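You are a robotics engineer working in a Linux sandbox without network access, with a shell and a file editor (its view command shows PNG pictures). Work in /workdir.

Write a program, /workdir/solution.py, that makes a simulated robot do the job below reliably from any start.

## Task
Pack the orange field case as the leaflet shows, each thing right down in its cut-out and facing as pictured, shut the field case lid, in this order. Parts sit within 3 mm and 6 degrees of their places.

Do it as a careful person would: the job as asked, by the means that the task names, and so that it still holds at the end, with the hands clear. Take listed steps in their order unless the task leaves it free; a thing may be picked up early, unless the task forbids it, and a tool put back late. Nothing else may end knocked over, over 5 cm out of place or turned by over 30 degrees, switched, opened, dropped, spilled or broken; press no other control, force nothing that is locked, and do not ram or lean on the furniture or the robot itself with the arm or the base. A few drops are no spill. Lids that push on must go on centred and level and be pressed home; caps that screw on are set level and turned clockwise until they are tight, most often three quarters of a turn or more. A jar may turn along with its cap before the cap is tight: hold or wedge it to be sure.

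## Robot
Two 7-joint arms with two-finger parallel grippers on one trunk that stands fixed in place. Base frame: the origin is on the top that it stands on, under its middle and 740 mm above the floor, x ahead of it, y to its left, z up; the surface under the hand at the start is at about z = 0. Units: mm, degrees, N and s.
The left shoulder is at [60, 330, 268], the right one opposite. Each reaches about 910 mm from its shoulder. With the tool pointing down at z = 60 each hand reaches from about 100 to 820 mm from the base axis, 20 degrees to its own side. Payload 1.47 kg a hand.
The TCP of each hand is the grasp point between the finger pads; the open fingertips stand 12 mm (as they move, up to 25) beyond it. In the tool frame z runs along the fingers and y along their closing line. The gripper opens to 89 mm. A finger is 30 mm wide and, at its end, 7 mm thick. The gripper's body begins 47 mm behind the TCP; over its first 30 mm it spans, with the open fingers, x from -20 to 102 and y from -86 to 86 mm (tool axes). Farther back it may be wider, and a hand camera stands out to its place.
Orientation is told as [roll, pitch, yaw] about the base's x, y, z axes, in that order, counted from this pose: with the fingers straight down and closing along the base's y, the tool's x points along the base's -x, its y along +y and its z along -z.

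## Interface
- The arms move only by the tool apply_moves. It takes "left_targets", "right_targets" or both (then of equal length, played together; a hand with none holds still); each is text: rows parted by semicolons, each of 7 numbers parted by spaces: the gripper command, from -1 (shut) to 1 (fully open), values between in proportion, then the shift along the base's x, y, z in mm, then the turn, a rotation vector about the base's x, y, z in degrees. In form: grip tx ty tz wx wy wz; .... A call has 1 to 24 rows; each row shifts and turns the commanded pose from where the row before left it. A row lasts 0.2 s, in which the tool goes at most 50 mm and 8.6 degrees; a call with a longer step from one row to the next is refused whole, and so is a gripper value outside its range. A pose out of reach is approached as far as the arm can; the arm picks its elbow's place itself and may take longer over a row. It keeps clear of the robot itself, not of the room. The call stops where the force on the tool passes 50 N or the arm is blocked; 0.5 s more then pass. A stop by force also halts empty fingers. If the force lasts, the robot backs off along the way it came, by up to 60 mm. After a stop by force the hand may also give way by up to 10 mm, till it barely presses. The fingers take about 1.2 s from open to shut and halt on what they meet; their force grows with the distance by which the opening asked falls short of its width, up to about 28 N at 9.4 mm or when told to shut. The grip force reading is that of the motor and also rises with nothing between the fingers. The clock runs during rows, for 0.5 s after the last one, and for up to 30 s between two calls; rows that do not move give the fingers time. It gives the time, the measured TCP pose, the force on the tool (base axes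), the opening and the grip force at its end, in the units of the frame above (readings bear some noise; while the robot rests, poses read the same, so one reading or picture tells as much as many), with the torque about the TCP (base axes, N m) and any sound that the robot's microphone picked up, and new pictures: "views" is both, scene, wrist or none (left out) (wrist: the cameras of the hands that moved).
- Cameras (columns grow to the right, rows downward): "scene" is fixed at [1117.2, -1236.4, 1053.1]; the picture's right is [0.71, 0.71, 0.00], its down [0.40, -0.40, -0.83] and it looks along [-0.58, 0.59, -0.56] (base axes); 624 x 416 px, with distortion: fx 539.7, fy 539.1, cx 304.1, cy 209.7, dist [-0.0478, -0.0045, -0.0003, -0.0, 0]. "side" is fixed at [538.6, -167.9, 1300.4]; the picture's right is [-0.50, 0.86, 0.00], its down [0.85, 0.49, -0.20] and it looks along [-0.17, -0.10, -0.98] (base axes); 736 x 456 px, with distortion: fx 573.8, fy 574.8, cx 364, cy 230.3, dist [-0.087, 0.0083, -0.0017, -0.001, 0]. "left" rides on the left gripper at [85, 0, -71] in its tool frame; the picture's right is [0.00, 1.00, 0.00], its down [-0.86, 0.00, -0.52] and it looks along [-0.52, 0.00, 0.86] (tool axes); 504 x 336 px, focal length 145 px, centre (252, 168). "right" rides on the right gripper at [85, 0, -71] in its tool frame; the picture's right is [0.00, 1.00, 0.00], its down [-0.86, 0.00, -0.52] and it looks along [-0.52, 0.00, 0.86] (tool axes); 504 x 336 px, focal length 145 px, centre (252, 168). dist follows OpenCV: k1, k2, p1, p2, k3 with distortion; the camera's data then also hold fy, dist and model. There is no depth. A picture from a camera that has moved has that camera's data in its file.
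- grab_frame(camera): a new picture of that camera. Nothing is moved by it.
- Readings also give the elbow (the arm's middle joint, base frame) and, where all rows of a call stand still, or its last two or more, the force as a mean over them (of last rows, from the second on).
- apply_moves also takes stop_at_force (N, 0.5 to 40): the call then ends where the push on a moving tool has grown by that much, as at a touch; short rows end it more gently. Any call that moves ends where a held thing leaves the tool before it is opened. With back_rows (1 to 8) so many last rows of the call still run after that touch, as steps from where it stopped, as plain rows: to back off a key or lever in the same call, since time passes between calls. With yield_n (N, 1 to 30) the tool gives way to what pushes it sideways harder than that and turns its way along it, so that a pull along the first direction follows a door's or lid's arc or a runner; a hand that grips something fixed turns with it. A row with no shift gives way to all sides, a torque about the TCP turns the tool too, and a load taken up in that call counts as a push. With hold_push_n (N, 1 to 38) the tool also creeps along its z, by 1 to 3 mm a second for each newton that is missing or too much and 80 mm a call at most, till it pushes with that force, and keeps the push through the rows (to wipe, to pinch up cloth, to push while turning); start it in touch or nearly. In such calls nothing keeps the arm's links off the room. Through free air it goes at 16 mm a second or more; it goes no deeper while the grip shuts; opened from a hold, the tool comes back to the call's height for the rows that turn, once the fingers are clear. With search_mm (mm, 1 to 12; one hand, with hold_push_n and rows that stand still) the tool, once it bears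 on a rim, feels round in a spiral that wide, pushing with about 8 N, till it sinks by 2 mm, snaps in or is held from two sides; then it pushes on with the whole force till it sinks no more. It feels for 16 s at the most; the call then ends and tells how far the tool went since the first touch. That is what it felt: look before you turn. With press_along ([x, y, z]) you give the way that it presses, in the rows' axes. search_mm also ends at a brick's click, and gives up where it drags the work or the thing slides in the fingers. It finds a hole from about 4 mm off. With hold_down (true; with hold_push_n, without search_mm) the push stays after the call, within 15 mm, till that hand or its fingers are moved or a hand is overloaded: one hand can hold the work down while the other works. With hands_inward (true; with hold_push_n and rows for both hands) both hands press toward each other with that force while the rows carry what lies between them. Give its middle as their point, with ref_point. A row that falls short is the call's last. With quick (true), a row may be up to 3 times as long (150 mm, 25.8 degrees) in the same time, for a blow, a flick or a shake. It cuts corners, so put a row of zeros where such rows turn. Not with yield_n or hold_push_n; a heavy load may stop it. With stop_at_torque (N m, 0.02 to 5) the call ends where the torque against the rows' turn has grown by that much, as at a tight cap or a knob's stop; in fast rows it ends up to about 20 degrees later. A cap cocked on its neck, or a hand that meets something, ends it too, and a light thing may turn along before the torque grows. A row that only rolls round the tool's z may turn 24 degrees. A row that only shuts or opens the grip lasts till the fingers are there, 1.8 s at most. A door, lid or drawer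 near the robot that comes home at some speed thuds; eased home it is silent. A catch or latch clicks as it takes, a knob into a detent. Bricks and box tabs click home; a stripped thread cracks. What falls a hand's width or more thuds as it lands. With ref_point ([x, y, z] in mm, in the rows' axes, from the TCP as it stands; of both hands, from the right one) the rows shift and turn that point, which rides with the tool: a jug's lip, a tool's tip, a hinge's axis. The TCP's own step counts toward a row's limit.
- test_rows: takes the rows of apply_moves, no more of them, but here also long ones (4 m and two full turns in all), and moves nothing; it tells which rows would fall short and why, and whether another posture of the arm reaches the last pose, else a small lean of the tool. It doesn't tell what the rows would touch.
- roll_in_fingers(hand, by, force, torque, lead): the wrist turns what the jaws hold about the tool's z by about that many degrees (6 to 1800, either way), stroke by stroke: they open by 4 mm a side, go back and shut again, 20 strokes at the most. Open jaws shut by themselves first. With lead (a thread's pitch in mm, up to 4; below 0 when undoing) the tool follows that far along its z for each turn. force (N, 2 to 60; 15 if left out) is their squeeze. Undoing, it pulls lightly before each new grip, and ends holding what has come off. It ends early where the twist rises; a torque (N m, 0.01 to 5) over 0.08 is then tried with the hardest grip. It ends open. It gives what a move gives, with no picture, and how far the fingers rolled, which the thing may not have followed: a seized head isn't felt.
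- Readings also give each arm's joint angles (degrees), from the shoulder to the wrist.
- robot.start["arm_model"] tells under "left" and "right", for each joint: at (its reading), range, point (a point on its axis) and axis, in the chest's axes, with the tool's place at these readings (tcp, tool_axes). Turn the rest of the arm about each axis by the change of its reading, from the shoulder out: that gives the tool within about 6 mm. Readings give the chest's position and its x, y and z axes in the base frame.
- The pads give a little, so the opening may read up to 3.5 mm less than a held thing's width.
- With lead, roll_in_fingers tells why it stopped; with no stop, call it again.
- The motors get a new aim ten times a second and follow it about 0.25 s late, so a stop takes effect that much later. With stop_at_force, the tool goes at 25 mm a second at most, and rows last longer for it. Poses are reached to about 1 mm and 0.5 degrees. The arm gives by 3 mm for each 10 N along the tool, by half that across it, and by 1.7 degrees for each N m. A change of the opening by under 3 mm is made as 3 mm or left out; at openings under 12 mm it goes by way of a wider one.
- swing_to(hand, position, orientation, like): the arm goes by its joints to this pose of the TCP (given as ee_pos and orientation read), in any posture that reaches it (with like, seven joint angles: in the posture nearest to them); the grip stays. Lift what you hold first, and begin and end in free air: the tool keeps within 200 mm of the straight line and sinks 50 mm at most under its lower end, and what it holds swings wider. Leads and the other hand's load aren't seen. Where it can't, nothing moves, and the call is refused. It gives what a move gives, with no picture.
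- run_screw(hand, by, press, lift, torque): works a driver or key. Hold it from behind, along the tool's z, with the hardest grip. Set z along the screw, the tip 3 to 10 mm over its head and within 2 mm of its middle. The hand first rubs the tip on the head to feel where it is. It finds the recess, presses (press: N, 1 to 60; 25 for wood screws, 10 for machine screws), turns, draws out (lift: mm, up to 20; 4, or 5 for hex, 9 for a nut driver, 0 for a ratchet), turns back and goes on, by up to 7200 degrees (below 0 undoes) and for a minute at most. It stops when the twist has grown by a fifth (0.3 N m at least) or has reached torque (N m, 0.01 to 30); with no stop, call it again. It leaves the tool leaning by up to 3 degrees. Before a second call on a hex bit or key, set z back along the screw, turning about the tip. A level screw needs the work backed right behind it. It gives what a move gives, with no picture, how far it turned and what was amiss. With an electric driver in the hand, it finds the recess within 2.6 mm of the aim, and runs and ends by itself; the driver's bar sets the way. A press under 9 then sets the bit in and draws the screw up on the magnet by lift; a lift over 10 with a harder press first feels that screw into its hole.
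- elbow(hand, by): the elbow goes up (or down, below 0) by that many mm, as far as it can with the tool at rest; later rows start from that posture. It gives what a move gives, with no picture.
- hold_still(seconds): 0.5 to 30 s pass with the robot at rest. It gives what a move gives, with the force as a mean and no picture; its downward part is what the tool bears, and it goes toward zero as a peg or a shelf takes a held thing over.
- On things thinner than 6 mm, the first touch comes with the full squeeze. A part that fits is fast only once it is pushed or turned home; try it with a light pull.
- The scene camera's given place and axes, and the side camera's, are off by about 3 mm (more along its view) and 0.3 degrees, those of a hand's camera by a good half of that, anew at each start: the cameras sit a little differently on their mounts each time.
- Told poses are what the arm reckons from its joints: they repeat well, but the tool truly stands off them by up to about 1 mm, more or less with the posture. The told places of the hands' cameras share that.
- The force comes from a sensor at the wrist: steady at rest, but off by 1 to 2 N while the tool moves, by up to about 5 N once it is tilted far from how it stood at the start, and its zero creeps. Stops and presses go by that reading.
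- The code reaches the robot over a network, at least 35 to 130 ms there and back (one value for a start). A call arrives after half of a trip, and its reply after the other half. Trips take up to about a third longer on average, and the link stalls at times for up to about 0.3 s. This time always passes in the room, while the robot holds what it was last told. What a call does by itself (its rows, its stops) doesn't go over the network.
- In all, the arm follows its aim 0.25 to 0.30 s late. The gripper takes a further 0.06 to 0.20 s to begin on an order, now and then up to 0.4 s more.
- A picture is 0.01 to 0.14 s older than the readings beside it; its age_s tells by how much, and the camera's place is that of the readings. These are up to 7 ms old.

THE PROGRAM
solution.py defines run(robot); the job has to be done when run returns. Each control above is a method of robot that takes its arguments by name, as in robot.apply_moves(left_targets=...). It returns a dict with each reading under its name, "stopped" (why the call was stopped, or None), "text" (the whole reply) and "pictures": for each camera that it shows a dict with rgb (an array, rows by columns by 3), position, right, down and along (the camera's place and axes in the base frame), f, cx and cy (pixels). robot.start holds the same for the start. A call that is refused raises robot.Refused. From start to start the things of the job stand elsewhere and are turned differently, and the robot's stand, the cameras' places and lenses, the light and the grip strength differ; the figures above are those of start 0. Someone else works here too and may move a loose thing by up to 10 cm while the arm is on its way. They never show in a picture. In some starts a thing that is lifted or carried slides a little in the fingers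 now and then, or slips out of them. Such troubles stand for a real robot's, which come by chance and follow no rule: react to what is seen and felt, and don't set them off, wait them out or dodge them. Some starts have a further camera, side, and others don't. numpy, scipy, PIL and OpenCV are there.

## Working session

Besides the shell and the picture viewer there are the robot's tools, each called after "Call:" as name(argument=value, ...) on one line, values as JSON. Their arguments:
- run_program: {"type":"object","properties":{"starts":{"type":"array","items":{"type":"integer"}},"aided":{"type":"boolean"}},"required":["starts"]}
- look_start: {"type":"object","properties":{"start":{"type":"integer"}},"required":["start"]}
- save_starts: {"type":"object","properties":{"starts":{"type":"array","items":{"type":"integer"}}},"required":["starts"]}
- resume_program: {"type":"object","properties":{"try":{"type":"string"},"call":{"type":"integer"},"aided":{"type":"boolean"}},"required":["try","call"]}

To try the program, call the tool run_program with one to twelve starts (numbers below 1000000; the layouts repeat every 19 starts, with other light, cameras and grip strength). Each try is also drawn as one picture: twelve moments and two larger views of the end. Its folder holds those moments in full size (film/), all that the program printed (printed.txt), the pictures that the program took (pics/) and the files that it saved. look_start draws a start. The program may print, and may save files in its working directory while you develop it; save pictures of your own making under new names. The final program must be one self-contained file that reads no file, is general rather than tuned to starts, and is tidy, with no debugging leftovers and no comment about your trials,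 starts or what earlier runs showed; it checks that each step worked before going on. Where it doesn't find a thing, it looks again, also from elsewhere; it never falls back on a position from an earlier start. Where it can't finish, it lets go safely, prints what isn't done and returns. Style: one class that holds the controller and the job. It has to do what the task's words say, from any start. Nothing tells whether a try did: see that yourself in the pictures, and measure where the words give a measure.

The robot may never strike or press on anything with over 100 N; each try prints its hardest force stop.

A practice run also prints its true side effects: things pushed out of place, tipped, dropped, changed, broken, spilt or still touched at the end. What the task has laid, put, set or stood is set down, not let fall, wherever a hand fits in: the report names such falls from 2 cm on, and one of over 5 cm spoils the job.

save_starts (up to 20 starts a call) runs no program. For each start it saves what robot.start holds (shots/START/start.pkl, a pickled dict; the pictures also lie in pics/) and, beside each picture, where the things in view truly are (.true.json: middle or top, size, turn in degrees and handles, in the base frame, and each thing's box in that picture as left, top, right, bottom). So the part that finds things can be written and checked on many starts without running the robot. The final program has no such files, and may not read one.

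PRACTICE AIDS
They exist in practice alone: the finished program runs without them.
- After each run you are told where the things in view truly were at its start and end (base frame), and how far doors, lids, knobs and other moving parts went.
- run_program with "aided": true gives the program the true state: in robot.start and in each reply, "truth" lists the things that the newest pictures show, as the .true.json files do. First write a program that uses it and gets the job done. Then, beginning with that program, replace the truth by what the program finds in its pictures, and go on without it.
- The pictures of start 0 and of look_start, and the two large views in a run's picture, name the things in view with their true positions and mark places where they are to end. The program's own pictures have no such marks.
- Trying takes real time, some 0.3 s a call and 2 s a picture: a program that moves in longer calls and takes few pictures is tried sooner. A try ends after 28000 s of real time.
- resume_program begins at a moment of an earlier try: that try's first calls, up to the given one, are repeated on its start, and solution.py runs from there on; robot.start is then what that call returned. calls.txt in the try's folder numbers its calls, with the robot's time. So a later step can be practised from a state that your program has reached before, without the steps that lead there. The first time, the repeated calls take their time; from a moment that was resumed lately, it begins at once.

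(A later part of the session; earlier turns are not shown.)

```bash
cd /workdir; cat src/7_job.py
```

```text
    # ---- Handling

    def lose_hold(self):
        """Reckons with the thing lying under the hand."""
        held, self.held = self.held, None
        if held:
            held.thing.pose = self.pose(held.hand) @ held.pose
            held.thing.pose[2, 3] = self.ground(held.thing.pose[:3, 3]) + self.height(held.thing.kind, held.thing.pose)
        raise Setback('the fingers lost their hold')

    def still_there(self, thing):
        views, solids = [self.look()], self.occluders(thing.pose[:3, 3], [thing])
        pose = self.climb(thing.kind, thing.pose[None], views, solids, (1.5, 1.5, 0, 0, 0, 2.5), 6)
        if pose[2, 2] > .9:
            pose = self.fit_edges(thing.kind, pose, views, solids, FLAT)[0]
        share, area = self.agreement(thing.kind, pose, views, solids)
        self.log_there(thing, pose, share, area)
        return area < 150 or share > .5 and np.linalg.norm((pose - thing.pose)[:3, 3]) < (4.5 if area > 400 else 7)

    def pick(self, step):
        thing, hand, tool = step.thing, step.hand, step.tool
        thing.pose = step.start
        thing.tried.append((hand, tool))
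        self.grip(hand, step.width + step.spare)
        self.travel(hand, drawn_back(tool, 45))
        if hand == 'right' and not self.still_there(thing):
            raise Setback('the %s is no longer where it was' % thing.kind)
        self.settle(hand, drawn_back(tool, 45))
        if not (self.feel_to(hand, drawn_back(tool, 20)) and self.feel_to(hand, tool)):
            raise Setback('the fingers met something on their way to the %s' % thing.kind)
        self.settle(hand, tool)
        self.grip(hand, 0)
        width = self.now[hand + '_gripper_width']
        if not -5 < width - step.width < 3 + abs(step.roll) / 4:
            self.grip(hand, step.width + step.spare)
            thing.pose = thing.pose if width > 8 else None
            raise Setback('the fingers did not close on the %s as they should' % thing.kind)
        slack = np.linalg.inv(self.pose(hand)) @ tool
        pitch = np.degrees(np.arctan2(slack[0, 2], slack[2, 2]))
        self.held = Record(thing=thing, hand=hand, origin=thing.pose, width=step.width,
                           pose=frame(slack[:3, 3] * (1, 0, 1), turn(0, pitch, 0)) @ np.linalg.inv(step.grasp))
        if step.slot is not None:
            self.check_hold(self.look())
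        if not self.follow(hand, [raised(self.pose(hand), 45)], 15, stop_at_force=10):
            raise Setback('the %s does not come free' % thing.kind)

    def check_hold(self, view):
        """Measures where along the pads the held thing is; they keep it centred and square."""
        held = self.held
        pose, share = self.fit_edges(held.thing.kind, view.tool @ held.pose, [view], [], (3, 0, 0, 0, 0, 0), view.tool)
        self.log_hold('grip', view, np.linalg.inv(view.tool) @ pose, share)
        if share > .4:
            held.pose = (held.pose + np.linalg.inv(view.tool) @ pose) / 2

    def tool_for(self, pose, height):
        """Where the tool has to be for the held thing to be that high above the pose."""
        return raised(pose, height) @ np.linalg.inv(self.held.pose)

    def let_go(self, spare):
        held, self.held = self.held, None
        held.thing.pose = self.pose(held.hand) @ held.pose
        self.grip(held.hand, held.width + spare)
        self.follow(held.hand, [drawn_back(self.pose(held.hand), 45)], 15)

    def set_down(self, pose):
        hand = self.held.hand
        self.travel(hand, self.tool_for(pose, 45))
        if self.feel_to(hand, self.tool_for(pose, 12), 4.):
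            self.feel_to(hand, self.tool_for(pose, -8), 4., 1.5)
        self.let_go(10)

    def lower(self, goal):
        """Lowers the held thing till it bears on something; tells whether that is the cut-out's floor.

        A thing that has slid down in the fingers meets both the rim and the floor early."""
        depth = FOAM - FLOOR
        for height, step in ((depth + 8, 3.), (depth + 5.5, 3.), (depth + 3, 3.), (-6, 1.5)):
            if not self.feel_to('right', self.tool_for(goal, height), 4.5, step):
                break
            self.log_aim(goal, height)
        if 1.5 < self.height_over(goal) < depth - 3:
            self.log_aim(goal, -1)
            self.feel_to('right', self.tool_for(goal, -6), 6., 1.5)
        self.log_aim(goal, -1)
        return self.height_over(goal) < depth - 6

    def height_over(self, goal):
        return (self.pose() @ self.held.pose - goal)[2, 3]

    def insert(self, slot, goal):
        """Puts the held thing into its cut-out; where it meets the rim, it is lifted and tried a little to one side."""
        way = np.linalg.inv(self.place(slot)) @ goal
        self.travel('right', self.tool_for(goal, 48))
        for poke in POKES:
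            self.feel_to('right', self.tool_for(goal, 35), 4.5)
            if not self.check_case(self.look()):
                raise Setback('the case is no longer where it was')
            goal = self.place(slot) @ way
            if self.lower(moved(goal, np.r_[aim(self.pose(), (*poke, 0)), 0, 0, 0])):
                return self.let_go(6)
        raise Setback('the %s does not go into its cut-out' % self.held.thing.kind)

    def sits(self, kind, pose, slot):
        place = self.place(slot)
        return np.linalg.norm((pose - place)[:3, 3]) < 2.2 and self.same_way(kind, pose, place, 9 if self.models[kind].round else 4)

    def seen_seated(self, thing, slot, views):
        """Whether the pictures show the thing down in its cut-out, the right way round."""
        kind, place = thing.kind, self.place(slot)
        solids = self.occluders(place[:3, 3], [thing], 0.)
        pose, share = self.fit_edges(kind, place, views, solids, FLAT)
        marks = max(self.mark_score(kind, pose @ frame(axes=axes), views, solids) for axes in self.models[kind].equals)
        self.log_seat(kind, pose, place, share, marks, self.agreement(kind, pose, views, solids)[0])
        return share > .45 and marks > .1 and self.sits(kind, pose, slot) and self.agreement(kind, pose, views, solids)[0] > .5

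    def transfer(self, step):
        if step.hand == 'left':
            self.park('right')
        self.pick(step)
        if step.slot is None:
            self.set_down(step.goal)
        else:
            self.insert(step.slot, step.goal)
        step.thing.tried = []
        if step.hand == 'left':
            self.park('left')

    def drag(self, thing):
        """Draws a thing that no finger fits around toward the open, with the shut fingertips on its top."""
        half, pose, solids = self.models[thing.kind].half, thing.pose, self.obstacles('right', [thing])
        way = max((frame(turn(0, 0, yaw) @ (35, 0, 0)) for yaw in range(0, 360, 30)),
                  key=lambda way: self.gaps(carry(way @ pose, self.shell(thing.kind)), solids).mean())
        spots = pose[:2, 3] + np.outer((0, -.6, .6), pose[:2, half.argmax()] * half.max())
        tools = np.array([drawn_back(tool_pose((*spot, pose[2, 3] + self.height(thing.kind, pose)), (0, pitch, yaw)), fingertip(0))
                          for pitch in (0, -25, 25) for spot in spots for yaw in range(45, 316, 45)])
        room = np.min([self.clearance('right', poses, self.hand_points(0), solids)[0] for poses in (tools, way @ tools)], 0)
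        self.grip('right', 0)
        for tool in tools[room > 4]:
            if self.try_travel('right', raised(tool, 30)):
                if self.feel_to('right', raised(tool, -12), 3.):
                    raise Setback('the fingers did not find the top of the %s' % thing.kind)
                self.follow('right', [way @ self.pose()], 3., hold_push_n=5, press_along=[0, 0, -1])
                self.follow('right', [raised(self.pose(), 45)], 15)
                thing.pose = way @ pose
                return
        raise Setback('the %s cannot be grasped' % thing.kind)

    def free_hands(self):
        """Sets down what is held, where it came from if that can be, and takes the hands up."""
        for back in (True, False):
            try:
                if self.held and back:
                    self.feel_to(self.held.hand, raised(self.pose(self.held.hand), 45), 10., 15.)
                    self.set_down(self.held.origin)
                elif self.held:
                    self.feel_to(self.held.hand, raised(self.pose(self.held.hand), -self.pose(self.held.hand)[2, 3]), 4., 2.)
                    self.let_go(10)
            except Setback as setback:
                print('While letting go,', setback)
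        for hand in ('right', 'left'):
            if self.pose(hand)[2, 3] < 100:
                self.feel_to(hand, raised(drawn_back(self.pose(hand), 20), 30), 15.)

    # ---- The job

    def regain_view(self):
        """Makes sure of the case's place after a setback."""
        self.try_travel('left', tool_pose(PARKED['left']))
        if not any(self.check_case(view) for view in self.look_from(self.case, CASE_VIEWS[:1])):
            self.find_case()
        for thing in self.things:
            if thing.slot is not None:
                thing.pose = self.place(thing.slot)

    def pack(self, slot):
        """Brings a thing into this cut-out, by way of new grasps if need be."""
        kind, place, upset, misses = LEAFLET[slot][0], self.place(slot)[:3, 3], False, 0
        for _ in range(18):
            thing = min((thing for thing in self.loose() if thing.kind == kind),
                        key=lambda thing: -1 if thing.pose is None else np.linalg.norm(thing.pose[:3, 3] - place))
            try:
                if upset:
                    self.regain_view()
                found = self.inspect(thing)
                seated, upset, misses = self.sits(kind, thing.pose, slot), False, 0
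                if not seated:
                    step = self.plan(thing, slot, direct=found.flat or found.sharp and not thing.tried) or self.make_room(thing)
                    if step is None:
                        self.drag(thing)
                        continue
                    self.log_step(step)
                    self.transfer(step)
                    seated = step.slot is not None and self.seen_seated(thing, slot, [self.look()])
                if seated:
                    thing.slot, thing.pose = slot, self.place(slot)
                    return
            except (Setback, self.robot.Refused) as setback:
                print('Trying again, as', setback)
                self.free_hands()
                upset, misses = True, misses + (thing.pose is None)
                if misses > 3:
                    break
        raise Setback('the %s could not be packed' % kind)

    def pack_all(self):
        """Fills the cut-outs in the leaflet's order, then looks them all over and mends what isn't right."""
        for _ in range(3):
            for slot in range(len(LEAFLET)):
                if all(thing.slot != slot for thing in self.things):
                    self.pack(slot)
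            views = self.look_from(self.case, PACKED_VIEWS)
            self.fit_case(views, (2.5, 1.5))
            for thing in self.things:
                if not self.seen_seated(thing, thing.slot, views):
                    thing.slot = None
            if not self.loose():
                return
        raise Setback('not everything sits in its cut-out')

    def tab_pose(self, angle, lean, deep, forward):
        """The tool's pose on the lid's tab; deep and forward tell where on the pads the tab lies."""
        tab = carry(frame(HINGE, turn(0, -angle, 0)), [(225.5, 0, 16)])[0]
        return self.case @ tool_pose(tab, (0, -lean, 180)) @ frame((15 - forward, 0, deep - fingertip(TAB)))

    def swing_lid(self, angles, hold):
        """Takes the tab and carries it along its arc, giving way to what pulls along the lid or its hinge."""
        idle, give = np.array(self.now['right_ft_force']), np.zeros(6)
        self.grip('right', 0)
        if abs(self.now['right_gripper_width'] - TAB) > 5:
            raise Setback("the fingers did not close on the lid's tab")
        for angle in angles:
            goal = moved(self.tab_pose(angle, *hold), give)
            if not (self.follow('right', [goal], 12) if angle > 4 else self.feel_to('right', goal, 20., 2.)):
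                break
            across = self.case[:3, :3] @ turn(0, -angle, 0)[:, 2]
            force = self.now['right_ft_force'] - idle
            give[:3] += .15 * (force - across * (force @ across))
            self.log_lid(angle, force, give)

    def lower_lid(self):
        """Pulls the open lid upright by its tab, shifts the grip and takes the lid down."""
        self.grip('right', TAB + 24)
        self.travel('right', drawn_back(self.tab_pose(LID_OPEN, *TAB_HIGH), 40))
        if not self.feel_to('right', self.tab_pose(LID_OPEN, *TAB_HIGH), 4.):
            raise Setback("the fingers met something on their way to the lid's tab")
        self.settle('right', self.tab_pose(LID_OPEN, *TAB_HIGH))
        self.swing_lid((96, 90, 84), TAB_HIGH)
        self.grip('right', TAB + 22)
        self.follow('right', [self.tab_pose(84, *TAB_LOW)], 12)
        self.swing_lid([*range(78, 0, -6), -1.5], TAB_LOW)

    def press_lid(self):
        """Takes the tab of a lid that is down, and presses it home."""
        self.follow('right', [raised(self.tab_pose(0, *TAB_LOW), 120)])
        self.feel_to('right', self.tab_pose(1, *TAB_LOW), 4.)
        self.swing_lid([-4], TAB_LOW)

    def latched(self):
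        """Whether the lid, held by its tab, is down and stays so under a light pull."""
        self.log_lid('end', self.now['right_ft_force'], self.now.get('heard'))
        self.grip('right', TAB + 10)
        self.grip('right', 0)
        down = abs(difference(self.pose(), self.tab_pose(0, *TAB_LOW))[:3]).max() < 14 and abs(self.now['right_gripper_width'] - TAB) < 5
        return down and not self.feel_to('right', raised(self.pose(), 7), 4., 1.)

    def shut_lid(self):
        is_open = True
        for _ in range(4):
            try:
                self.lower_lid() if is_open else self.press_lid()
                if self.latched():
                    return
            except (Setback, self.robot.Refused) as setback:
                print('Trying again, as', setback)
            finally:
                self.log_lid('pull', self.pose()[:3, 3], self.now.get('heard'))
                self.grip('right', TAB + 24)
                self.follow('right', [drawn_back(self.pose(), 60)], 20)
            self.follow('right', [raised(self.pose(), 400 - self.pose()[2, 3]), tool_pose(PARKED['right'])])
            is_open = self.spot_case(self.look())[0] > .7
            if is_open:
                self.regain_view()
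        raise Setback('the lid is not latched')

    def run(self):
        try:
            self.swing('left', tool_pose(PARKED['left']))
            views = self.find_case()
            self.board = self.case
            self.balance(views)
            self.survey(views)
            self.pack_all()
            self.shut_lid()
            print('The case is packed and its lid is latched.')
        except (Setback, self.robot.Refused) as setback:
            self.free_hands()
            missing = ', '.join(thing.kind for thing in self.things if thing.slot is None) or 'nothing'
            print('Stopped, as %s. The lid is not latched. Not packed: %s.' % (setback, missing))
```

```bash
cd /workdir; cat src/1_head.py src/4_move.py
```

```text
"""Packs the field case as its leaflet shows and shuts the lid.

Everything is measured with the right hand's camera. Poses are 4 x 4 matrices in the base frame, in mm
and degrees. A thing's own frame has z up and x toward its front; the case's frame lies on the table
under its middle, with x toward the handle.
"""
from types import SimpleNamespace as Record

import cv2
import numpy as np
from scipy.optimize import least_squares
from scipy.spatial.transform import Rotation

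# Heights above the table, and the case's dimensions.
BOARD, FLOOR, FOAM, RIM = 9., 31., 51., 53.
TRAY, HINGE, LID_OPEN, TAB, PLAY = (202.4, 292.4), (-108., 0., 53.), 102., 48., 1.6

# The leaflet, in its order: thing, its cut-out in the case's frame, the way it faces.
LEAFLET = [('drone', -63, -76, -90),
           ('pack', 15, -126, 0), ('pack', 15, -88, 0), ('pack', 15, -50, 0), ('pack', 15, -12, 0),
           ('hub', 81, -70, -90),
           ('green box', -80, 76, -90), ('purple box', -40, 76, -90),
           ('camera', 8, 46, -90), ('checker', 8, 110, -90),
           ('red pot', 66, 34, 0), ('teal pot', 66, 77, 0), ('pink pot', 66, 120, 0)]

# The greys by which the camera's cast and exposure are judged, and the level from which a channel counts as run over.
GRIPPER_GREY, FLOOR_GREY, FULL = (130, 120, 109), 195, 245

# Colours, in light and in shade: hue and its spread, least and most saturation, least and most brightness.
COLOURS = {'mat': [(145, 13, .29, .65, .08, .58)], 'wood': [(37, 5, .27, .55, .2, 1)], 'orange': [(19, 6, .62, 1, .15, 1)],
           'black': [(0, 180, 0, .4, 0, .27)], 'white': [(0, 180, 0, .1, .42, 1), (40, 10, 0, .17, .6, 1)],
           'grey': [(55, 30, 0, .24, .22, .45)], 'olive': [(125, 28, .09, .22, .27, .85)], 'blue': [(214, 16, .14, .6, .08, 1)],
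           'green': [(119, 10, .3, .9, .15, .9)], 'purple': [(274, 14, .22, .8, .1, 1)], 'yellow': [(49, 5, .5, 1, .25, 1)],
           'teal': [(178, 10, .25, .9, .12, .9)], 'red': [(2, 5, .4, 1, .5, 1), (2, 4, .55, 1, .35, 1), (4, 6, .76, 1, .1, .5)],
           'pink': [(336, 12, .15, .6, .25, 1), (354, 8, .35, .62, .15, .42)]}

# Things: size, how well their colour holds on their walls, and the patches on their tops, the flat top itself
# first (colour, x, y, z, length, width, turn; a turn of None is a disc).
PROPELLER = [('white', 21.05, 1, 18.7, 32.7, 7.4, 4), ('white', -21.05, -1, 18.7, 32.7, 7.4, 4), ('white', 0, 0, 18.6, 5.4, 5.4, None)]
THINGS = {
    'drone': ((120, 55, 38), 0, [('olive', -2.8, 0, 13.5, 109.5, 32, 0), ('black', -17.9, 20.9, 15.7, 51.5, 9, 0),
                                 ('black', -17.9, -20.9, 15.7, 51.5, 9, 0), ('white', -8.1, 0, 17.8, 75.2, 17.3, 0)]),
    'pack': ((74, 19, 35), .5, [('blue', .4, 0, 16.7, 73.6, 18, 0), ('text', -13, 0, 17.5, 34, 7, 0),
                                ('white', 32.6, 0, 17.6, 9.1, 11.9, 0)]),
    'hub': ((96, 22, 36), 0, [('white', 0, 0, 17.1, 93.9, 20, 0)] + [('black', x, 0, 18, 11.6, 4.7, 0) for x in (-33, -11, 11, 33)]),
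    'camera': ((44, 28, 41), 0, [('white', 0, 0, 15.6, 43.6, 27.7, 0), ('black', 8.9, 0, 18.8, 18, 18, None),
                                 ('red', -12.1, 0, 17.9, 6.4, 6.4, None)]),
    'checker': ((52, 26, 36), .5, [('yellow', 0, 0, 16.8, 51.7, 25.7, 0), ('black', -17, 0, 18.4, 7.4, 7.4, None),
                                   ('olive', 7, 0, 18, 30, 16, 0)]),
    **{colour + ' box': ((104, 22, 37), .5, [(colour, 0, 0, 17.9, 103, 21.2, 0)] + PROPELLER) for colour in ('green', 'purple')},
    **{colour + ' pot': ((28, 28, 38), .5, [(colour, 0, 0, 18.4, 27.4, 27.4, None), ('text', 0, 0, 19, 18, 6, 0)])
       for colour in ('red', 'teal', 'pink')}}

# The parts of a thing that is no plain block (colour, middle, size), each with its mirror image on the other side.
PARTS = {'drone': [('olive', (-2.8, 0, -2.5), (109.5, 32, 32)), ('black', (56, 0, -3), (8, 22, 20)),
                   ('olive', (-2, 22.5, -14), (106, 8, 8)), ('olive', (0, 22.5, 4), (94, 8, 7))]}

# Where the hands wait, and the places (x, y and height in the board's frame) from which the table is searched.
PARKED = {'left': (300, 420, 420), 'right': (480, -300, 400)}
CASE_VIEWS = [(10, 0, 200, 180), (20, 40, 120, 260), (20, -40, 120, 100), (-20, 0, 110, 180)]
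PACKED_VIEWS = [(20, -70, 130, 180), (20, 70, 130, 180), (-10, -40, 130, 100), (-10, 40, 130, 260)]
TABLE_VIEWS = [(90, -150), (90, -380), (-60, -400), (-50, -270), (20, 0), (90, 110), (60, 330), (-70, 400), (-60, 270)]

# Ways to come at a thing, the plainest first: the spare opening, and a change in the tool's frame that leans the hand
# away from what is near and keeps the finger on that side shallow and close to the thing.
APPROACHES = [(12, np.zeros(6)), (6, np.zeros(6))] + [
    (spare, np.array((0, side * shift, -lift, side * roll, 0, 0)))
    for spare, shift, lift, roll in ((8, 1.3, 3.4, 12), (12, 2.5, 1.5, 24)) for side in (-1, 1)]

# Offsets along and across the fingers' pads that are tried when a thing meets the rim of its cut-out.
POKES = [(0, 0), (.8, .8), (-.8, -.8), (.8, -.8), (-.8, .8), (2, 0), (-2, 0), (0, 1.8), (0, -1.8)]

# Holds on the lid's tab, while the lid leans back and from there on: the tool's lean, and where on the pads the tab lies.
TAB_HIGH, TAB_LOW = (20, 5, 15), (12, 7, 7)

# Middles of the balls that cover the forearm: back from the wrist, and out to the side on which it bends.
FOREARM = [(0, 0), (0, 28), (0, 55), (35, 15), (35, 55), (70, 10), (70, 52), (105, 5), (105, 42),
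           (140, 20), (175, 0), (210, 0), (250, 0), (290, 0)]

# How freely a fit may shift and turn a thing.
ANY_WAY, FLAT = (3, 3, 3, 3, 3, 3), (3, 3, 0, 0, 0, 3)

DOWN = np.diag([-1., 1., -1.])


def turn(*vector):
    return Rotation.from_rotvec(np.array(vector, float), degrees=True).as_matrix()


def frame(position=(0, 0, 0), axes=np.eye(3)):
    pose = np.eye(4)
    pose[:3, :3], pose[:3, 3] = axes, position
    return pose


def nudge(change):
    """Poses from rows of a shift and a rotation vector."""
    change = np.asarray(change, float)
    pose = np.tile(np.eye(4), change.shape[:-1] + (1, 1))
    axes = Rotation.from_rotvec(change[..., 3:].reshape(-1, 3), degrees=True).as_matrix()
    pose[..., :3, :3], pose[..., :3, 3] = axes.reshape(change.shape[:-1] + (3, 3)), change[..., :3]
    return pose


def moved(pose, change):
    """The pose shifted along, and turned on the spot about, the base's axes."""
    step = nudge(change)
    result = step @ pose
    result[..., :3, 3] = pose[..., :3, 3] + step[..., :3, 3]
    return result


def difference(pose, origin):
    """The change that moves origin to pose."""
    twist = Rotation.from_matrix(pose[:3, :3] @ origin[:3, :3].T).as_rotvec(degrees=True)
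    return np.r_[pose[:3, 3] - origin[:3, 3], twist]


def tool_pose(position, angles=(0, 0, 180)):
    return frame(position, Rotation.from_euler('xyz', angles, degrees=True).as_matrix() @ DOWN)


def tool_angles(pose):
    return Rotation.from_matrix(pose[:3, :3] @ DOWN).as_euler('xyz', degrees=True)


def aim(pose, vectors):
    return np.asarray(vectors) @ np.swapaxes(pose[..., :3, :3], -1, -2)


def carry(pose, points):
    return aim(pose, points) + pose[..., None, :3, 3]


def lattice(xs, ys, zs):
    return np.stack(np.meshgrid(xs, ys, zs, indexing='ij'), -1).reshape(-1, 3).astype(float)


def unit(vectors):
    return vectors / (np.linalg.norm(vectors, axis=-1, keepdims=True) + 1e-12)


def about(pivot, change):
    """The change, given in the pivot's frame, as seen from outside."""
    return pivot @ nudge(change) @ np.linalg.inv(pivot)


def at_pads(change):
    """A change of the tool's pose, made about the middle of the pads' hold."""
    return about(frame((0, 0, 17)), change)


def raised(pose, height):
    return frame((0, 0, height)) @ pose


def drawn_back(tool, distance):
    return tool @ frame((0, 0, -distance))


def fingertip(opening):
    """How far the fingertips stand beyond the TCP."""
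    return np.sqrt(55 ** 2 - (opening / 2 - 9) ** 2) - 30


def outline(length, width, disc, step, corner):
    """Points on the border of a rectangle or disc, with their outward directions."""
    if disc:
        angles = np.linspace(0, 2 * np.pi, max(8, int(np.pi * length / step)), endpoint=False)
        normals = np.c_[np.cos(angles), np.sin(angles), 0 * angles]
        return normals * length / 2, normals
    points, normals = [], []
    for normal in np.array([(1., 0, 0), (-1, 0, 0), (0, 1, 0), (0, -1, 0)]):
        out, along = (length, width) if normal[0] else (width, length)
        reach = max(along / 2 - corner, along / 6)
        for place in np.linspace(-reach, reach, max(2, int(along / step))):
            points.append(normal * out / 2 + place * np.cross(normal, (0, 0, 1)))
            normals.append(normal)
    return np.array(points), np.array(normals)


def sample(image, pixels, mode=cv2.INTER_LINEAR):
    flat = pixels.reshape(-1, 2).astype(np.float32)
    values = cv2.remap(image, np.resize(flat, (len(flat) // 1024 + 1, 1024, 2)), None, mode)
    return values.reshape(-1, *image.shape[2:])[:len(flat)].reshape(pixels.shape[:-1] + image.shape[2:])


class Setback(Exception):
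    """A step did not work out."""


class Packer:
    def __init__(self, robot):
        self.robot = robot
        self.now = dict(robot.start)
        self.arms = robot.start['arm_model']
        self.random = np.random.default_rng(0)
        self.opening = {'left': 89., 'right': 89.}
        self.mount, self.gains = np.eye(4), np.ones(3, np.float32)
        self.case = self.board = None
        self.things = [Record(kind=kind, pose=None, slot=None, tried=[]) for kind, *_ in LEAFLET]
        self.held = None
        self.models = {kind: self.model(kind) for kind in THINGS}

    # ---- The arms and the room that they need

    def pose(self, hand='right'):
        return tool_pose(self.now[hand + '_ee_pos'], self.now[hand + '_orientation'])

    def forward(self, hand, joints):
        """For rows of joint angles: the tool's poses, and a point on each joint's axis with its direction."""
        arm, points, axes = self.arms[hand], [], []
        pose = np.tile(frame(self.now['chest position'], np.transpose(self.now['chest axes'])), (len(joints), 1, 1))
        for point, axis, angles in zip(np.array(arm['point']), unit(np.array(arm['axis'])), (joints - arm['at']).T):
            points.append(pose[:, :3, :3] @ point + pose[:, :3, 3])
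            axes.append(pose[:, :3, :3] @ axis)
            link = nudge(np.outer(angles, np.r_[0, 0, 0, axis]))
            link[:, :3, 3] = point - link[:, :3, :3] @ point
            pose = pose @ link
        return pose @ frame(arm['tcp'], np.transpose(arm['tool_axes'])), np.stack(points, 1), np.stack(axes, 1)

    def inverse(self, hand, poses):
        """Joint angles, and which poses are within easy reach.

        The elbow is up; the third joint does much of the turning outward, which keeps the shoulder off the lid."""
        side, free = 1 if hand == 'right' else -1, [0, 1, 3, 4, 5, 6]
        wrist = drawn_back(poses, 250)[:, :3, 3] - self.arms[hand]['point'][0]
        bearing, yaw = np.degrees(np.arctan2(wrist[:, 1], wrist[:, 0])), np.degrees(np.arctan2(-poses[:, 0, 1], poses[:, 1, 1]))
        joints = np.tile([0., 0, 0, 120, 0, 60, 0], (len(poses), 1))
        joints[:, 2] = .6 * np.minimum(side * bearing - 15, 0)
        joints[:, 0], joints[:, 6] = side * bearing - joints[:, 2], side * ((bearing - yaw) % 360 - 180)
        open_ = np.arange(len(poses))
        for _ in range(20):
            if len(open_):
                reached, links, axes = self.forward(hand, joints[open_])
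                twist = Rotation.from_matrix(poses[open_, :3, :3] @ reached[:, :3, :3].transpose(0, 2, 1)).as_rotvec()
                error = np.c_[poses[open_, :3, 3] - reached[:, :3, 3], 200 * twist]
                rows = np.concatenate([np.cross(axes, reached[:, None, :3, 3] - links), 200 * axes], 2)[:, free]
                step = np.degrees(np.linalg.solve(rows @ rows.transpose(0, 2, 1) + 25 * np.eye(6), rows @ error[..., None]))[..., 0]
                joints[np.ix_(open_, free)] += step * np.minimum(1, 25 / (abs(step).max(1, keepdims=True) + 1e-9))
                open_ = open_[abs(error).max(1) > 1]
        easy = ((joints > (-150, -100, -90, 22, -110, 10, -150)) & (joints < (150, 100, 90, 183, 110, 160, 150))).all(1)
        easy[open_] = False
        return joints, easy

    @staticmethod
    def body_points():
        """Points on the gripper's body and its camera, in the tool's frame."""
        across = [-52, -26, 0, 26, 52]
        camera = [(x, y, z) for x, z in ((50, -85), (70, -78), (86, -69), (102, -60), (115, -83), (90, -100)) for y in (-17, 0, 17)]
        return np.r_[lattice([-27, 0, 27], across, [-47, -65]), lattice([-35, 0, 35], across, [-85, -115, -145]),
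                     lattice([-62, -48], [-16, 0, 16], [-80, -102, -125]), camera]

    def hand_points(self, opening):
        tip, half = fingertip(opening), opening / 2
        span, back = (np.interp(opening, [0, 31, 62, 89], values) for values in ([52, 66, 79, 86], [42, 44, 54, 66]))
        profile = [(half + out, tip - behind) for out, behind in ((0, 0), (7, 0), (8, 6), (13, 12), (14, 20), (18, 30), (25, 40), (33, 52))]
        profile += [(span, -back), (span - 10, -back - 25)]
        return np.r_[[(x, side * y, z) for y, z in profile for side in (-1, 1) for x in (-15, -5, 5, 15)], self.body_points()]

    def obstacles(self, hand, but=()):
        """All that the hand has to keep clear of; the left one works only while the right one is parked."""
        other = self.pose('left') if hand == 'right' else tool_pose(PARKED['right'])
        fixed = [(self.board @ frame((0, 0, BOARD / 2)), np.array((140, 390, BOARD / 2))),
                 (other @ frame((30, 0, -140)), np.array((90., 90, 160)))]
        rims = [(self.case @ frame((x, y, RIM - 2)), np.array(half)) for x, y, half in
                ((0, -148, (105., 2, 2)), (0, 148, (105., 2, 2)), (103, 0, (2., 150, 2)))]
        return fixed + rims + self.room_solids() + self.case_solids() + self.thing_solids(but)

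    def clearance(self, hand, poses, points, solids):
        """For each tool pose the least gap of the arm and of these points on the tool, -1 out of reach; and the joint angles."""
        joints, gap = np.zeros((len(poses), 7)), np.full(len(poses), -1.)
        for chunk in np.array_split(np.arange(len(poses)), len(poses) // 1000 + 1):
            world = carry(poses[chunk], points)
            gap[chunk] = np.minimum(self.gaps(world, solids, 25.), world[..., 2]).min(1)
        clear = gap > -3
        joints[clear], easy = self.inverse(hand, poses[clear])
        gap[clear] = np.where(easy, np.minimum(gap[clear], self.arm_gaps(hand, joints[clear], solids)), -9)
        return gap, joints

    def arm_gaps(self, hand, joints, solids):
        """For rows of joint angles the least gap of the arm; a leaning hand, whose wrist is less sure, is given more room."""
        tools, links, axes = self.forward(hand, joints)
        forearm = links[:, 5:6] + np.multiply(FOREARM, (-1, -1 if hand == 'right' else 1)) @ axes[:, 4:6]
        balls = np.concatenate([forearm, carry(tools, lattice([0], [0], range(-250, -160, 25)))], 1)
        lower = np.minimum(self.gaps(balls, solids, 90.), balls[..., 2]) - 45 - 15 * np.linalg.norm(tools[:, :2, 2:3], axis=1)
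        lid = self.case_solids()[2:]
        upper = self.gaps(np.linspace(links[:, 1], links[:, 3], 13, axis=1)[:, 2:], lid, 70.) - 47
        shoulder = self.gaps(links[:, 1] + 60 * axes[:, 2] + 40 * axes[:, 1], lid, 70.) - 57
        return np.c_[lower, 3 * upper, 3 * shoulder].min(1, initial=25)

    def between(self, hand, start, end, step):
        """Poses from start to end, about a step apart; the wrist turns the way that its joint allows."""
        ends = []
        for pose in (start, end):
            wrist = drawn_back(pose, 250)[:3, 3] - self.arms[hand]['point'][0]
            angles, bearing = tool_angles(pose), np.degrees(np.arctan2(wrist[1], wrist[0]))
            ends.append(np.r_[pose[:3, 3], angles[:2], bearing + (angles[2] - bearing) % 360])
        change = ends[1] - ends[0]
        count = int(max(np.linalg.norm(change[:3]), 6 * np.linalg.norm(change[3:])) / step) + 1
        return [tool_pose(row[:3], row[3:]) for row in np.linspace(*ends, count + 1)[1:]]

    def route(self, hand, start, goal, points, solids):
        """The corners of a clear way for the tool, as low and as direct as may be, or None."""
        middle = self.case[0, 3]
        for height in (0, 100, 115, 130, 145, 170, 230, 330):
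            for lane in (0, middle + 30, middle + 90):
                detour = [moved(end, [max(lane - end[0, 3], 0), 0, max(height - end[2, 3], 0), 0, 0, 0]) for end in (start, goal)]
                corners = [start, *detour, goal]
                path = np.array([start] + [pose for a, b in zip(corners, corners[1:]) for pose in self.between(hand, a, b, 10)])
                gap, joints = self.clearance(hand, path, points, solids)
                along = np.arange(len(path))
                wanted = np.minimum(np.minimum(gap[0] + along, gap[-1] + along[::-1]) - 3, 9)
                if gap[-1] > 0 and (gap > wanted).all() and abs(np.diff(joints[gap > -3], axis=0)).max(initial=0) < 20:
                    return corners
        return None

    # ---- Moving

    def take_in(self, reply):
        """Keeps the readings after a move and checks the hold; tells whether the move ran to its end."""
        self.now.update(reply)
        if self.held and self.now[self.held.hand + '_gripper_width'] < self.held.width - 8 or 'left the tool' in str(reply['stopped']):
            self.lose_hold()
        return not reply['stopped']

    def send(self, hand, rows, **options):
        """Plays rows of a shift and a turn; tells whether they ran to their end."""
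        rows = [' '.join('%.3f' % value for value in (self.opening[hand] / 44.5 - 1, *row)) for row in rows]
        return all(self.take_in(self.robot.apply_moves(**{hand + '_targets': ';'.join(rows[first:first + 24])}, **options))
                   for first in range(0, len(rows), 24))

    def path(self, hand, corners, step):
        """Poses from where the tool is through the corners, with a pause at each."""
        path = [self.pose(hand)]
        for corner in corners:
            path += self.between(hand, path[-1], corner, step) + [corner] * (corner is not corners[-1])
        return path[1:]

    def play(self, hand, path, **options):
        return self.send(hand, [difference(b, a) for a, b in zip([self.pose(hand)] + path, path)], **options)

    def follow(self, hand, corners, step=42., **options):
        return self.play(hand, self.path(hand, corners, step), **options)

    def feel_to(self, hand, goal, force=6., step=4.):
        """Goes slowly toward the goal; tells whether it got there without a touch."""
        return self.follow(hand, [goal], step, stop_at_force=force)

    def settle(self, hand, goal):
        for _ in range(5):
            error = difference(goal, self.pose(hand))
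            if abs(error).max() < .25 or not self.follow(hand, [goal], 5, stop_at_force=6):
                break

    def grip(self, hand, opening):
        self.opening[hand] = min(opening, 89)
        self.send(hand, [np.zeros(6)])

    def tool_points(self, hand):
        """Points on the hand and on what it holds."""
        if self.held and self.held.hand == hand:
            return self.loaded_points(self.held.thing.kind, self.held.width, self.held.pose)
        return self.hand_points(self.now[hand + '_gripper_width'])

    def loaded_points(self, kind, width, pose):
        """Points on a hand and on the thing in it, with room for the thing to slide."""
        shell = carry(pose, self.shell(kind))
        return np.r_[self.hand_points(width), shell, shell + (0, 0, 8)]

    def shell(self, kind):
        return lattice(*[np.linspace(-half, half, int(half / 10) + 2) for half in self.models[kind].half])

    def try_travel(self, hand, goal):
        corners = self.route(hand, self.pose(hand), goal, self.tool_points(hand), self.obstacles(hand))
        if corners is None:
            return False
        path = self.path(hand, [b for a, b in zip(corners, corners[1:]) if not np.allclose(a, b)], 38.)
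        for first in range(0, len(path), 8):
            if not self.play(hand, path[first:first + 8]):
                raise Setback('the way was blocked')
            self.straighten(hand)
        return True

    def travel(self, hand, goal):
        if not self.try_travel(hand, goal):
            raise Setback('there is no clear way')

    def swing(self, hand, goal):
        """Goes to a pose in free air by the joints."""
        like = self.inverse(hand, goal[None])[0][0]
        reply = self.robot.swing_to(hand=hand, position=goal[:3, 3].tolist(), orientation=tool_angles(goal).tolist(), like=like.tolist())
        if not self.take_in(reply):
            raise Setback('the arm was stopped in its swing')

    def straighten(self, hand):
        """Brings the elbow back if it has wandered from where the plans have it, and the hand has room to sway."""
        pose, joints = self.pose(hand), self.now[hand + '_joint angles']
        planned = self.inverse(hand, pose[None])[0][0]
        if abs(joints[2] - planned[2]) > 10:
            sway = self.forward(hand, np.linspace(joints, planned, 9))[0]
            points = carry(pose @ np.linalg.inv(sway[0]) @ sway, self.tool_points(hand))
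            if np.minimum(self.gaps(points, self.obstacles(hand), 25.), points[..., 2]).min() > 3:
                self.swing(hand, pose)

    def park(self, hand):
        self.travel(hand, tool_pose(PARKED[hand]))
```

```bash
cd /workdir; cat src/6_plan.py src/5_look.py; cat dev/hack3.py dev/mk3.sh dev/d2.py
```

```text
    # ---- Planning

    def grasp_costs(self, thing, hand, poses, allowed=True, approach=APPROACHES[0], ways=()):
        """How awkward each grasp is with the thing at each of the poses; infinite where it can't be made.

        The ways are changes of the tool's pose that have to be clear as well."""
        model, solids, (spare, lean) = self.models[thing.kind], self.obstacles(hand, [thing]), approach
        tools = poses[:, None] @ model.grasps
        from_above = (abs(tools[..., 2, 1]) < (.2 if model.round else .6)) & (tools[..., 2, 2] < -.55)
        allowed = allowed & from_above & (abs(lean[3]) * model.widths < 700)
        tools = tools @ at_pads(lean)
        costs = np.full(tools.shape[:2], np.inf)
        for width in np.unique(model.widths):
            chosen, points = allowed & (model.widths == width), self.hand_points(width + spare)
            gap, joints = self.clearance(hand, tools[chosen], points, solids)
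            for way in ways:
                clear = gap > .5
                gap[clear] = np.minimum(gap[clear], self.clearance(hand, way(tools[chosen][clear]), points, solids)[0])
            awkward = 6 / (abs(gap) + 1) + 4 * (1 + tools[chosen][:, 2, 2]) + (joints[:, 6] / 130) ** 6
            awkward += 30 / (abs(joints[:, 3]) + 1) + 40 / (abs(joints[:, 5]) + 1) + (joints[:, 4] / 70) ** 4
            costs[chosen] = np.where(gap > .5, awkward, np.inf)
        return costs + model.dislike + 6 * (hand == 'left')

    def taking_costs(self, thing, hand, poses):
        """The costs of picking the thing up, by approach, pose and grasp; what has failed before costs more."""
        ways = [lambda tools, move=move, distance=distance: move(tools, distance) for move in (drawn_back, raised) for distance in (20, 45)]
        costs = np.array([self.grasp_costs(thing, hand, poses, True, approach, ways) + 2.5 * bool(k) + abs(approach[1][3]) / 6
                          for k, approach in enumerate(APPROACHES)])
        for other, tool in thing.tried:
            tools = np.array([poses[:, None] @ self.models[thing.kind].grasps @ at_pads(lean) for _, lean in APPROACHES])
            costs += 8 * (np.linalg.norm((tools - tool)[..., :3, :] * (20, 20, 20, 1), axis=(3, 4)) < 6) * (other == hand)
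        return costs

    def free_places(self, thing):
        """Poses in which the thing may be set down for a new grasp, and how awkward each is."""
        model, solids, poses = self.models[thing.kind], self.thing_solids([thing]) + self.case_solids()[:1], []
        for side in (-1, 1):
            for ys, count in (([230, 280, 330], 2), ([470], 1)):
                spots = carry(self.board, lattice([-75, -25, 25, 75], side * np.array(ys), [25]))
                worth = self.gaps(spots, solids, 100.) - np.abs(np.linalg.norm(spots[:, :2] - (60, -330), axis=1) - 430) / 20
                for _ in range(count):
                    spot = spots[worth.argmax()]
                    worth[np.linalg.norm(spots - spot, axis=1) < 80] = -99
                    poses += [frame(spot, turn(0, 0, yaw) @ axes) for axes in model.rests for yaw in range(0, 360, 45)]
        poses = np.array(poses)
        ground = self.ground(poses[:, :3, 3])
        poses[:, 2, 3] = ground + self.height(thing.kind, poses)
        room = self.gaps(carry(poses, self.shell(thing.kind)), solids).min(1)
        awkward = 40 / np.maximum(room, 1) + np.linalg.norm(poses[:, :2, 3] - thing.pose[:2, 3], axis=1) / 400
        return poses[room > 10], (awkward + 3 * (poses[:, 2, 2] < .7) + (ground == 0))[room > 10]

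    def plan(self, thing, slot=None, away_from=None, direct=True):
        """The first move on the cheapest way to the cut-out, or else to a free place away from a point; None if there is none.

        Unless it may go there directly, the thing is set down on its way to the cut-out."""
        model, pose = self.models[thing.kind], thing.pose
        if model.round and abs(pose[2, 2]) < .9:
            pose = pose @ frame(axes=turn(0, 0, np.degrees(np.arctan2(pose[2, 1], pose[2, 0]))))
        starts = np.array([pose @ frame(axes=axes) for axes in model.equals])
        goals = np.array([self.place(slot) @ frame(axes=axes) for axes in model.equals[::6]] if slot is not None else []).reshape(-1, 4, 4)
        ends = self.grasp_costs(thing, 'right', goals, model.inserting, APPROACHES[1], [lambda tools: raised(tools, 45)])
        take = self.taking_costs(thing, 'right', starts)
        step = direct and self.first_move(thing, 'right', starts, take[:2], goals, ends, 24.)
        if step:
            step.slot = slot
            return step
        places, awkward = self.free_places(thing)
        holds = self.grasp_costs(thing, 'right', places)
        if slot is None:
            onward = awkward + np.where(np.linalg.norm(places[:, :2, 3] - away_from[:2], axis=1) < 170, np.inf, 20 * (places[:, 2, 2] < .7))
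        else:
            to_go = finish = ends.min(0)
            for _ in range(4):
                onward = (holds + to_go).min(1) + awkward + 10
                to_go = np.minimum(finish, (holds + onward[:, None]).min(0, initial=np.inf))
        return (self.first_move(thing, 'right', starts, take, places, holds + onward[:, None])
                or self.first_move(thing, 'left', starts, self.taking_costs(thing, 'left', starts), places,
                                   self.grasp_costs(thing, 'left', places) + onward[:, None]))

    def first_move(self, thing, hand, starts, take, goals, ends, limit=np.inf):
        """The cheapest pair of a grasp and a place to let go that has a clear way between them.

        A thing taken with a leaning hand may or may not turn with the pads, so half of the lean is reckoned with."""
        model, solids = self.models[thing.kind], self.obstacles(hand, [thing])
        total = take.min((0, 1)) + ends
        for _ in range(30):
            if not total.min(initial=np.inf) < limit:
                return None
            goal, k = np.unravel_index(total.argmin(), total.shape)
            approach, start = np.unravel_index(take[..., k].argmin(), take.shape[:2])
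            (spare, lean), width = APPROACHES[approach], model.widths[k]
            grasp = model.grasps[k] @ at_pads(lean * (0, 0, 1, .5, 0, 0))
            tool, release = starts[start] @ model.grasps[k] @ at_pads(lean), goals[goal] @ grasp
            way_out = np.array([drawn_back(release, 20), drawn_back(release, 45)])
            loaded = self.loaded_points(thing.kind, width, np.linalg.inv(grasp))
            if (self.clearance(hand, way_out, self.hand_points(width + 6), solids)[0].min() > 0
                    and self.route(hand, raised(tool, 45), raised(release, 45), loaded, solids)):
                return Record(thing=thing, hand=hand, start=starts[start], grasp=grasp, tool=tool, width=width, spare=spare,
                              roll=lean[3], goal=goals[goal], slot=None)
            total[:, k] += 1.5
            total[goal] += .5
            total[goal, k] = np.inf
        return None

    def make_room(self, thing):
        """A move that takes a neighbour out of the thing's way, or None."""
        others = [other for other in self.loose() if other is not thing and other.pose is not None]
        shell = carry(thing.pose, self.shell(thing.kind))
        gaps = [self.gaps(shell, [(other.pose, self.models[other.kind].half)]).min() for other in others]
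        for gap, other in sorted(zip(gaps, others), key=lambda pair: pair[0]):
            if gap < 130:
                self.inspect(other)
                step = self.plan(other, away_from=thing.pose[:3, 3])
                if step:
                    return step
        return None

    # ---- Looking

    def look(self):
        reply = self.robot.grab_frame(camera='right')
        self.now.update(reply)
        return self.make_view(reply['pictures']['right'], self.pose(), self.now['right_gripper_width'])

    def look_wide(self):
        """A picture with the fingers out of the way."""
        if self.opening['right'] < 89:
            self.grip('right', 89)
        return self.look()

    def try_look(self, pose):
        """A picture from this pose, in a list that is empty if the hand can't get there."""
        room = self.clearance('right', pose[None], self.hand_points(89), self.obstacles('right'))[0][0]
        return [self.look_wide()] if room > 3 and self.try_travel('right', pose) else []

    def look_from(self, base, places):
        return [view for x, y, height, yaw in places for view in self.try_look(base @ tool_pose((x, y, height), (0, 0, yaw)))]

    def look_at(self, place, side):
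        """A near picture of the place, as much from that side as the arm can."""
        spots = np.r_[lattice([65], [-125, -65, 0, 65, 125], [0]), lattice([10, -45], [0], [0])]
        poses = np.array([tool_pose((*place[:2], place[2] + height), (0, 0, yaw)) @ frame(-spot)
                          for height in (80, 120, 170) for yaw in range(45, 316, 45) for spot in spots])
        gap, joints = self.clearance('right', poses, self.hand_points(89), self.obstacles('right'))
        eyes = carry(poses, [(85, 0, -71)])[:, 0]
        sight = np.linspace(eyes, np.broadcast_to(place + (0, 0, 20), eyes.shape), 30)
        hidden = (self.gaps(sight, self.case_solids(), 10.) < 3).any(0)
        cost = (np.linalg.norm(unit(eyes - place) - unit(np.asarray(side, float)), axis=1) + np.linalg.norm(eyes - place, axis=1) / 250
                + abs(joints[:, 6]) / 400 + hidden)
        for k in np.flatnonzero(gap > 15)[np.argsort(cost[gap > 15])][:8]:
            views = self.try_look(poses[k])
            if views:
                return views
        return []

    def find_case(self):
        """Finds the case from above, then measures it and the camera's mount from nearer; gives the near pictures."""
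        before = self.case
        for shift in ((0, 0, 0), (-60, 120, 0), (40, -120, 0)):
            self.swing('right', tool_pose(np.add(PARKED['right'], shift)))
            view = self.look_wide()
            if before is None:
                self.balance_roughly(view)
            score, case = self.spot_case(view)
            if score > .7:
                self.case = case
                self.fit_case([view], (4, 2))
                self.board = self.case if before is None else self.board
                views = self.look_from(self.case, CASE_VIEWS)
                if self.fit_case([view] + views, (10, 5, 3, 2, 1.5), calibrate=True) > .5:
                    return views
        raise Setback('the open case is not to be seen')

    def check_case(self, view):
        """Follows the case if it has been shifted a little; tells whether it is there."""
        before = self.case
        for reaches in ((2.5, 1.5), (12, 6, 3, 2, 1.5)):
            share = self.fit_case([view], reaches)
            self.log_case(share, before)
            if share > .4:
                return True
            self.case = before
        return False

    def loose(self):
        return [thing for thing in self.things if thing.slot is None and not (self.held and self.held.thing is thing)]

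    def update_things(self, views, around=None, radius=700., stacked=False):
        """Searches for the loose things that are missing or aren't where they were."""
        for thing in sorted(self.loose(), key=lambda thing: not self.models[thing.kind].walls):
            before = thing.pose
            if before is not None:
                if around is not None and np.linalg.norm(before[:2, 3] - around) > radius:
                    continue
                share, area = self.agreement(thing.kind, before, views, self.occluders(before[:3, 3], [thing]))
                if share > .45 or area < self.models[thing.kind].half[:2].prod():
                    continue
            thing.pose = None
            found = self.search(thing.kind, views, self.board[:2, 3] if around is None else around, radius + 120, stacked)
            thing.pose, thing.tried = before if found is None else found, []

    def survey(self, views=()):
        """Searches the table, from other sides too and on top of the other things if one is missing."""
        for height, yaw, stacked in ((170, 180, False), (190, 130, True), (150, 230, True)):
            views = list(views)[-9:] + self.look_from(self.board, [(x, y, height, yaw) for x, y in TABLE_VIEWS])
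            self.update_things(views, stacked=stacked)
            if all(thing.pose is not None for thing in self.loose()):
                return

    def inspect(self, thing):
        """Measures the thing from near by, searching for it anew if it isn't there; gives what was found."""
        for attempt in range(5):
            if thing.pose is None or attempt == 2:
                thing.pose = None
                self.survey()
            if thing.pose is None:
                break
            place, views, found = thing.pose[:3, 3], [], None
            level = thing.pose[:3, 2] * (1, 1, 0)
            sides = [(0, .5, 1), (0, -.5, 1)] if np.linalg.norm(level) < .7 else np.outer((1, -1), unit(level)) + (0, 0, 1)
            for side in [*sides, (1, 0, 1), (-1, 0, 1)]:
                views += self.look_at(place, side)
                if len(views) > 1:
                    found = self.measure(thing, views)
                    if found.certain and (found.sharp or found.flat) or not found.there:
                        break
            there = found and found.there and (found.certain or attempt > 2 or self.models[thing.kind].colour != 'white')
            if not there:
                thing.pose = None
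            self.update_things(views, place[:2], 140.)
            if there:
                return found
        thing.pose = None
        raise Setback('the %s is not to be found' % thing.kind)


    def balance(self, views):
        self.gains = np.float32(GAINS)
        for view in views: self.develop(view)
        for k in range(DONE): self.things[k].slot, self.things[k].pose = k, self.place(k)

    _pack, _feel_to, _drag = pack, feel_to, drag

    def pack(self, slot):
        self._pack(slot)
        if slot == LAST: raise Setback('test over')

    def feel_to(self, hand, goal, force=6., step=4.):
        f0 = np.array(self.now[hand + '_ft_force']); r = self._feel_to(hand, goal, force, step)
        if not r: self.say('   touch', difference(goal, self.pose(hand)), f0, np.array(self.now[hand + '_ft_force']), np.array(self.now[hand + '_moment']), np.round(self.now[hand + '_joint angles']), self.now['text'][:260])
        return r

    def drag(self, thing):
        self.say('DRAG', thing.kind, thing.pose[:3, 3], self.true(thing.kind, thing.pose[:3, 3])); self._drag(thing); self.say('DRAGGED', thing.pose[:3, 3], tool_angles(self.pose()))

cd /workdir; (cat src/[0-8]_*.py dev/hack3.py; echo; echo "GAINS, DONE, LAST = $1"; cat src/9_tail.py) > solution.py; python -m py_compile solution.py
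from rv import *
run='032_start2008'; s,v=load(run,count(run)); thing=s.things[6]; print(thing.pose.round(2))
for hand in ('right','left'):
    half, pose, solids = s.models[thing.kind].half, thing.pose, s.obstacles(hand, [thing])
    way = max((frame(turn(0, 0, yaw) @ (35, 0, 0)) for yaw in range(0, 360, 30)), key=lambda way: s.gaps(carry(way @ pose, s.shell(thing.kind)), solids).mean())
    print(way[:3,3])
    spots = pose[:2, 3] + np.outer((0, -.6, .6), pose[:2, half.argmax()] * half.max())
    for lean in ((0,0),(0,-25),(0,25),(20,0),(-20,0),(20,-20)):
      for spot in spots:
        tools=np.array([drawn_back(tool_pose((*spot, pose[2, 3] + s.height(thing.kind, pose)), (*lean, yaw)), fingertip(0)) for yaw in range(45,316,45)])
        print(hand,lean,spot.round(),np.min([s.clearance(hand, poses, s.hand_points(0), solids)[0] for poses in (tools, way @ tools)], 0).round())
m=s.models['green box']
for spare,lean in APPROACHES:
  for k in np.flatnonzero(m.inserting)[:1]:
    T=m.grasps[k]@at_pads(lean); P=carry(np.linalg.inv(T),lattice([0],[-11,11],np.linspace(-18.5,18.5,38))); P=P[P[:,2]<fingertip(22+spare)]
    print(spare,lean,'margins',(11+spare/2-P[:,1].max()).round(1),(11+spare/2+P[:,1].min()).round(1))
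```

```bash
cd /workdir; ls runs/032_start2008 runs/032_start2008/film | head -40; grep -n "DRAG\|touch\|Trying" runs/032_start2008/log.txt | cut -c1-420 | tail -20; sed -n '550,580p' runs/032_start2008/calls.txt | cut -c1-220
```

```text
runs/032_start2008:
calls.txt
film
film.png
log.txt
pics
printed.txt
solution.py
v001.pkl
v002.pkl
v003.pkl
v004.pkl
v005.pkl
v006.pkl
v007.pkl
v008.pkl
v009.pkl
v010.pkl
v011.pkl
v012.pkl
v013.pkl
v014.pkl
v015.pkl
v016.pkl
v017.pkl
v018.pkl
v019.pkl
v020.pkl
v021.pkl
v022.pkl
v023.pkl
v024.pkl
v025.pkl
v026.pkl
v027.pkl
v028.pkl
v029.pkl
v030.pkl
v031.pkl
v032.pkl
51: 887 DRAG green box [311.12, -89.32, 27.5] TRUE-EST [-0.1, -0.7, 0.5] y14.0 T0
52: 907    touch [-0.09, 0.07, -18.21, -0.09, 0.3, -0.16] [1.6, -0.1, 1.0] [0.8, -1.1, 1.7] [0.08, 0.16, -0.07] [38.0, 13.0, -5.0, 127.0, 16.0, 62.0, 22.0] time: 907.3
61: 912 DRAGGED [280.81, -71.82, 27.5] [0.0, -24.7, 179.8]
62: 923 DRAG green box [310.81, -89.34, 27.5] TRUE-EST [0.2, -0.7, 0.5] y14.0 T0
63: 944    touch [-0.07, 0.4, -18.21, 0.36, -0.0, 0.13] [1.2, -0.4, 0.8] [0.9, -1.1, 1.3] [0.09, 0.15, -0.06] [38.0, 14.0, -5.0, 127.0, 16.0, 62.0, 23.0] time: 944.3
71: 949 DRAGGED [280.49, -71.84, 27.5] [0.1, -25.1, 179.9]
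72: 961 DRAG green box [310.71, -89.19, 27.5] TRUE-EST [0.3, -0.8, 0.5] y14.0 T0
73: 981    touch [-0.55, -0.6, -18.31, 0.36, 0.1, 0.03] [1.5, -0.5, 0.5] [1.1, -0.7, 1.7] [0.08, 0.11, -0.06] [39.0, 14.0, -6.0, 126.0, 16.0, 62.0, 23.0] time: 981.1
81: 986 DRAGGED [280.4, -71.69, 27.5] [0.1, -24.9, -179.8]
82: 997 DRAG green box [310.69, -90.72, 27.5] TRUE-EST [-0.7, -0.3, 0.5] y13.0 T0
85:1031 DRAG green box [309.62, -91.73, 27.5] TRUE-EST [0.4, 0.7, 0.5] y13.0 T0
88:1060 DRAG green box [309.68, -91.7, 27.5] TRUE-EST [0.3, 0.7, 0.5] y13.0 T0
91:1090 DRAG green box [309.73, -91.87, 27.5] TRUE-EST [0.3, 0.9, 0.5] y13.0 T0
94:1121 DRAG green box [310.05, -92.19, 28.58] TRUE-EST [-0.0, 1.2, -0.6] y13.0 T0
97:1152 DRAG green box [310.01, -91.69, 27.5] TRUE-EST [-0.0, 0.7, 0.5] y13.0 T0
100:1182 DRAG green box [309.5, -91.81, 27.5] TRUE-EST [0.5, 0.8, 0.5] y13.0 T0
103:1212 DRAG green box [309.71, -91.7, 27.5] TRUE-EST [0.3, 0.7, 0.5] y13.0 T0
106:1241 DRAG green box [310.83, -92.73, 27.5] TRUE-EST [-0.8, 1.7, 0.5] y13.0 T0
109:1267 DRAG green box [309.4, -92.07, 27.5] TRUE-EST [0.6, 1.1, 0.5] y13.0 T0
112:1297 DRAG green box [309.63, -92.0, 27.5] TRUE-EST [0.4, 1.0, 0.5] y13.0 T0
550 841.2 s apply_moves
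551 842.2 s swing_to
552 843.0 s apply_moves
553 843.9 s swing_to
554 845.3 s apply_moves
555 845.4 s grab_frame
556 847.7 s apply_moves
557 849.7 s apply_moves
558 849.7 s grab_frame
559 863.3 s apply_moves
560 865.5 s apply_moves
561 866.6 s swing_to
562 867.4 s apply_moves
563 869.6 s apply_moves
564 872.6 s apply_moves
565 874.0 s apply_moves
566 876.3 s apply_moves
567 878.5 s apply_moves
568 879.5 s swing_to
569 880.2 s apply_moves
570 882.2 s apply_moves
571 882.3 s grab_frame
572 884.6 s apply_moves
573 886.6 s apply_moves
574 886.6 s grab_frame
575 900.9 s apply_moves
576 903.1 s apply_moves
577 905.1 s apply_moves
578 907.3 s apply_moves
579 910.3 s apply_moves
580 911.7 s apply_moves
```

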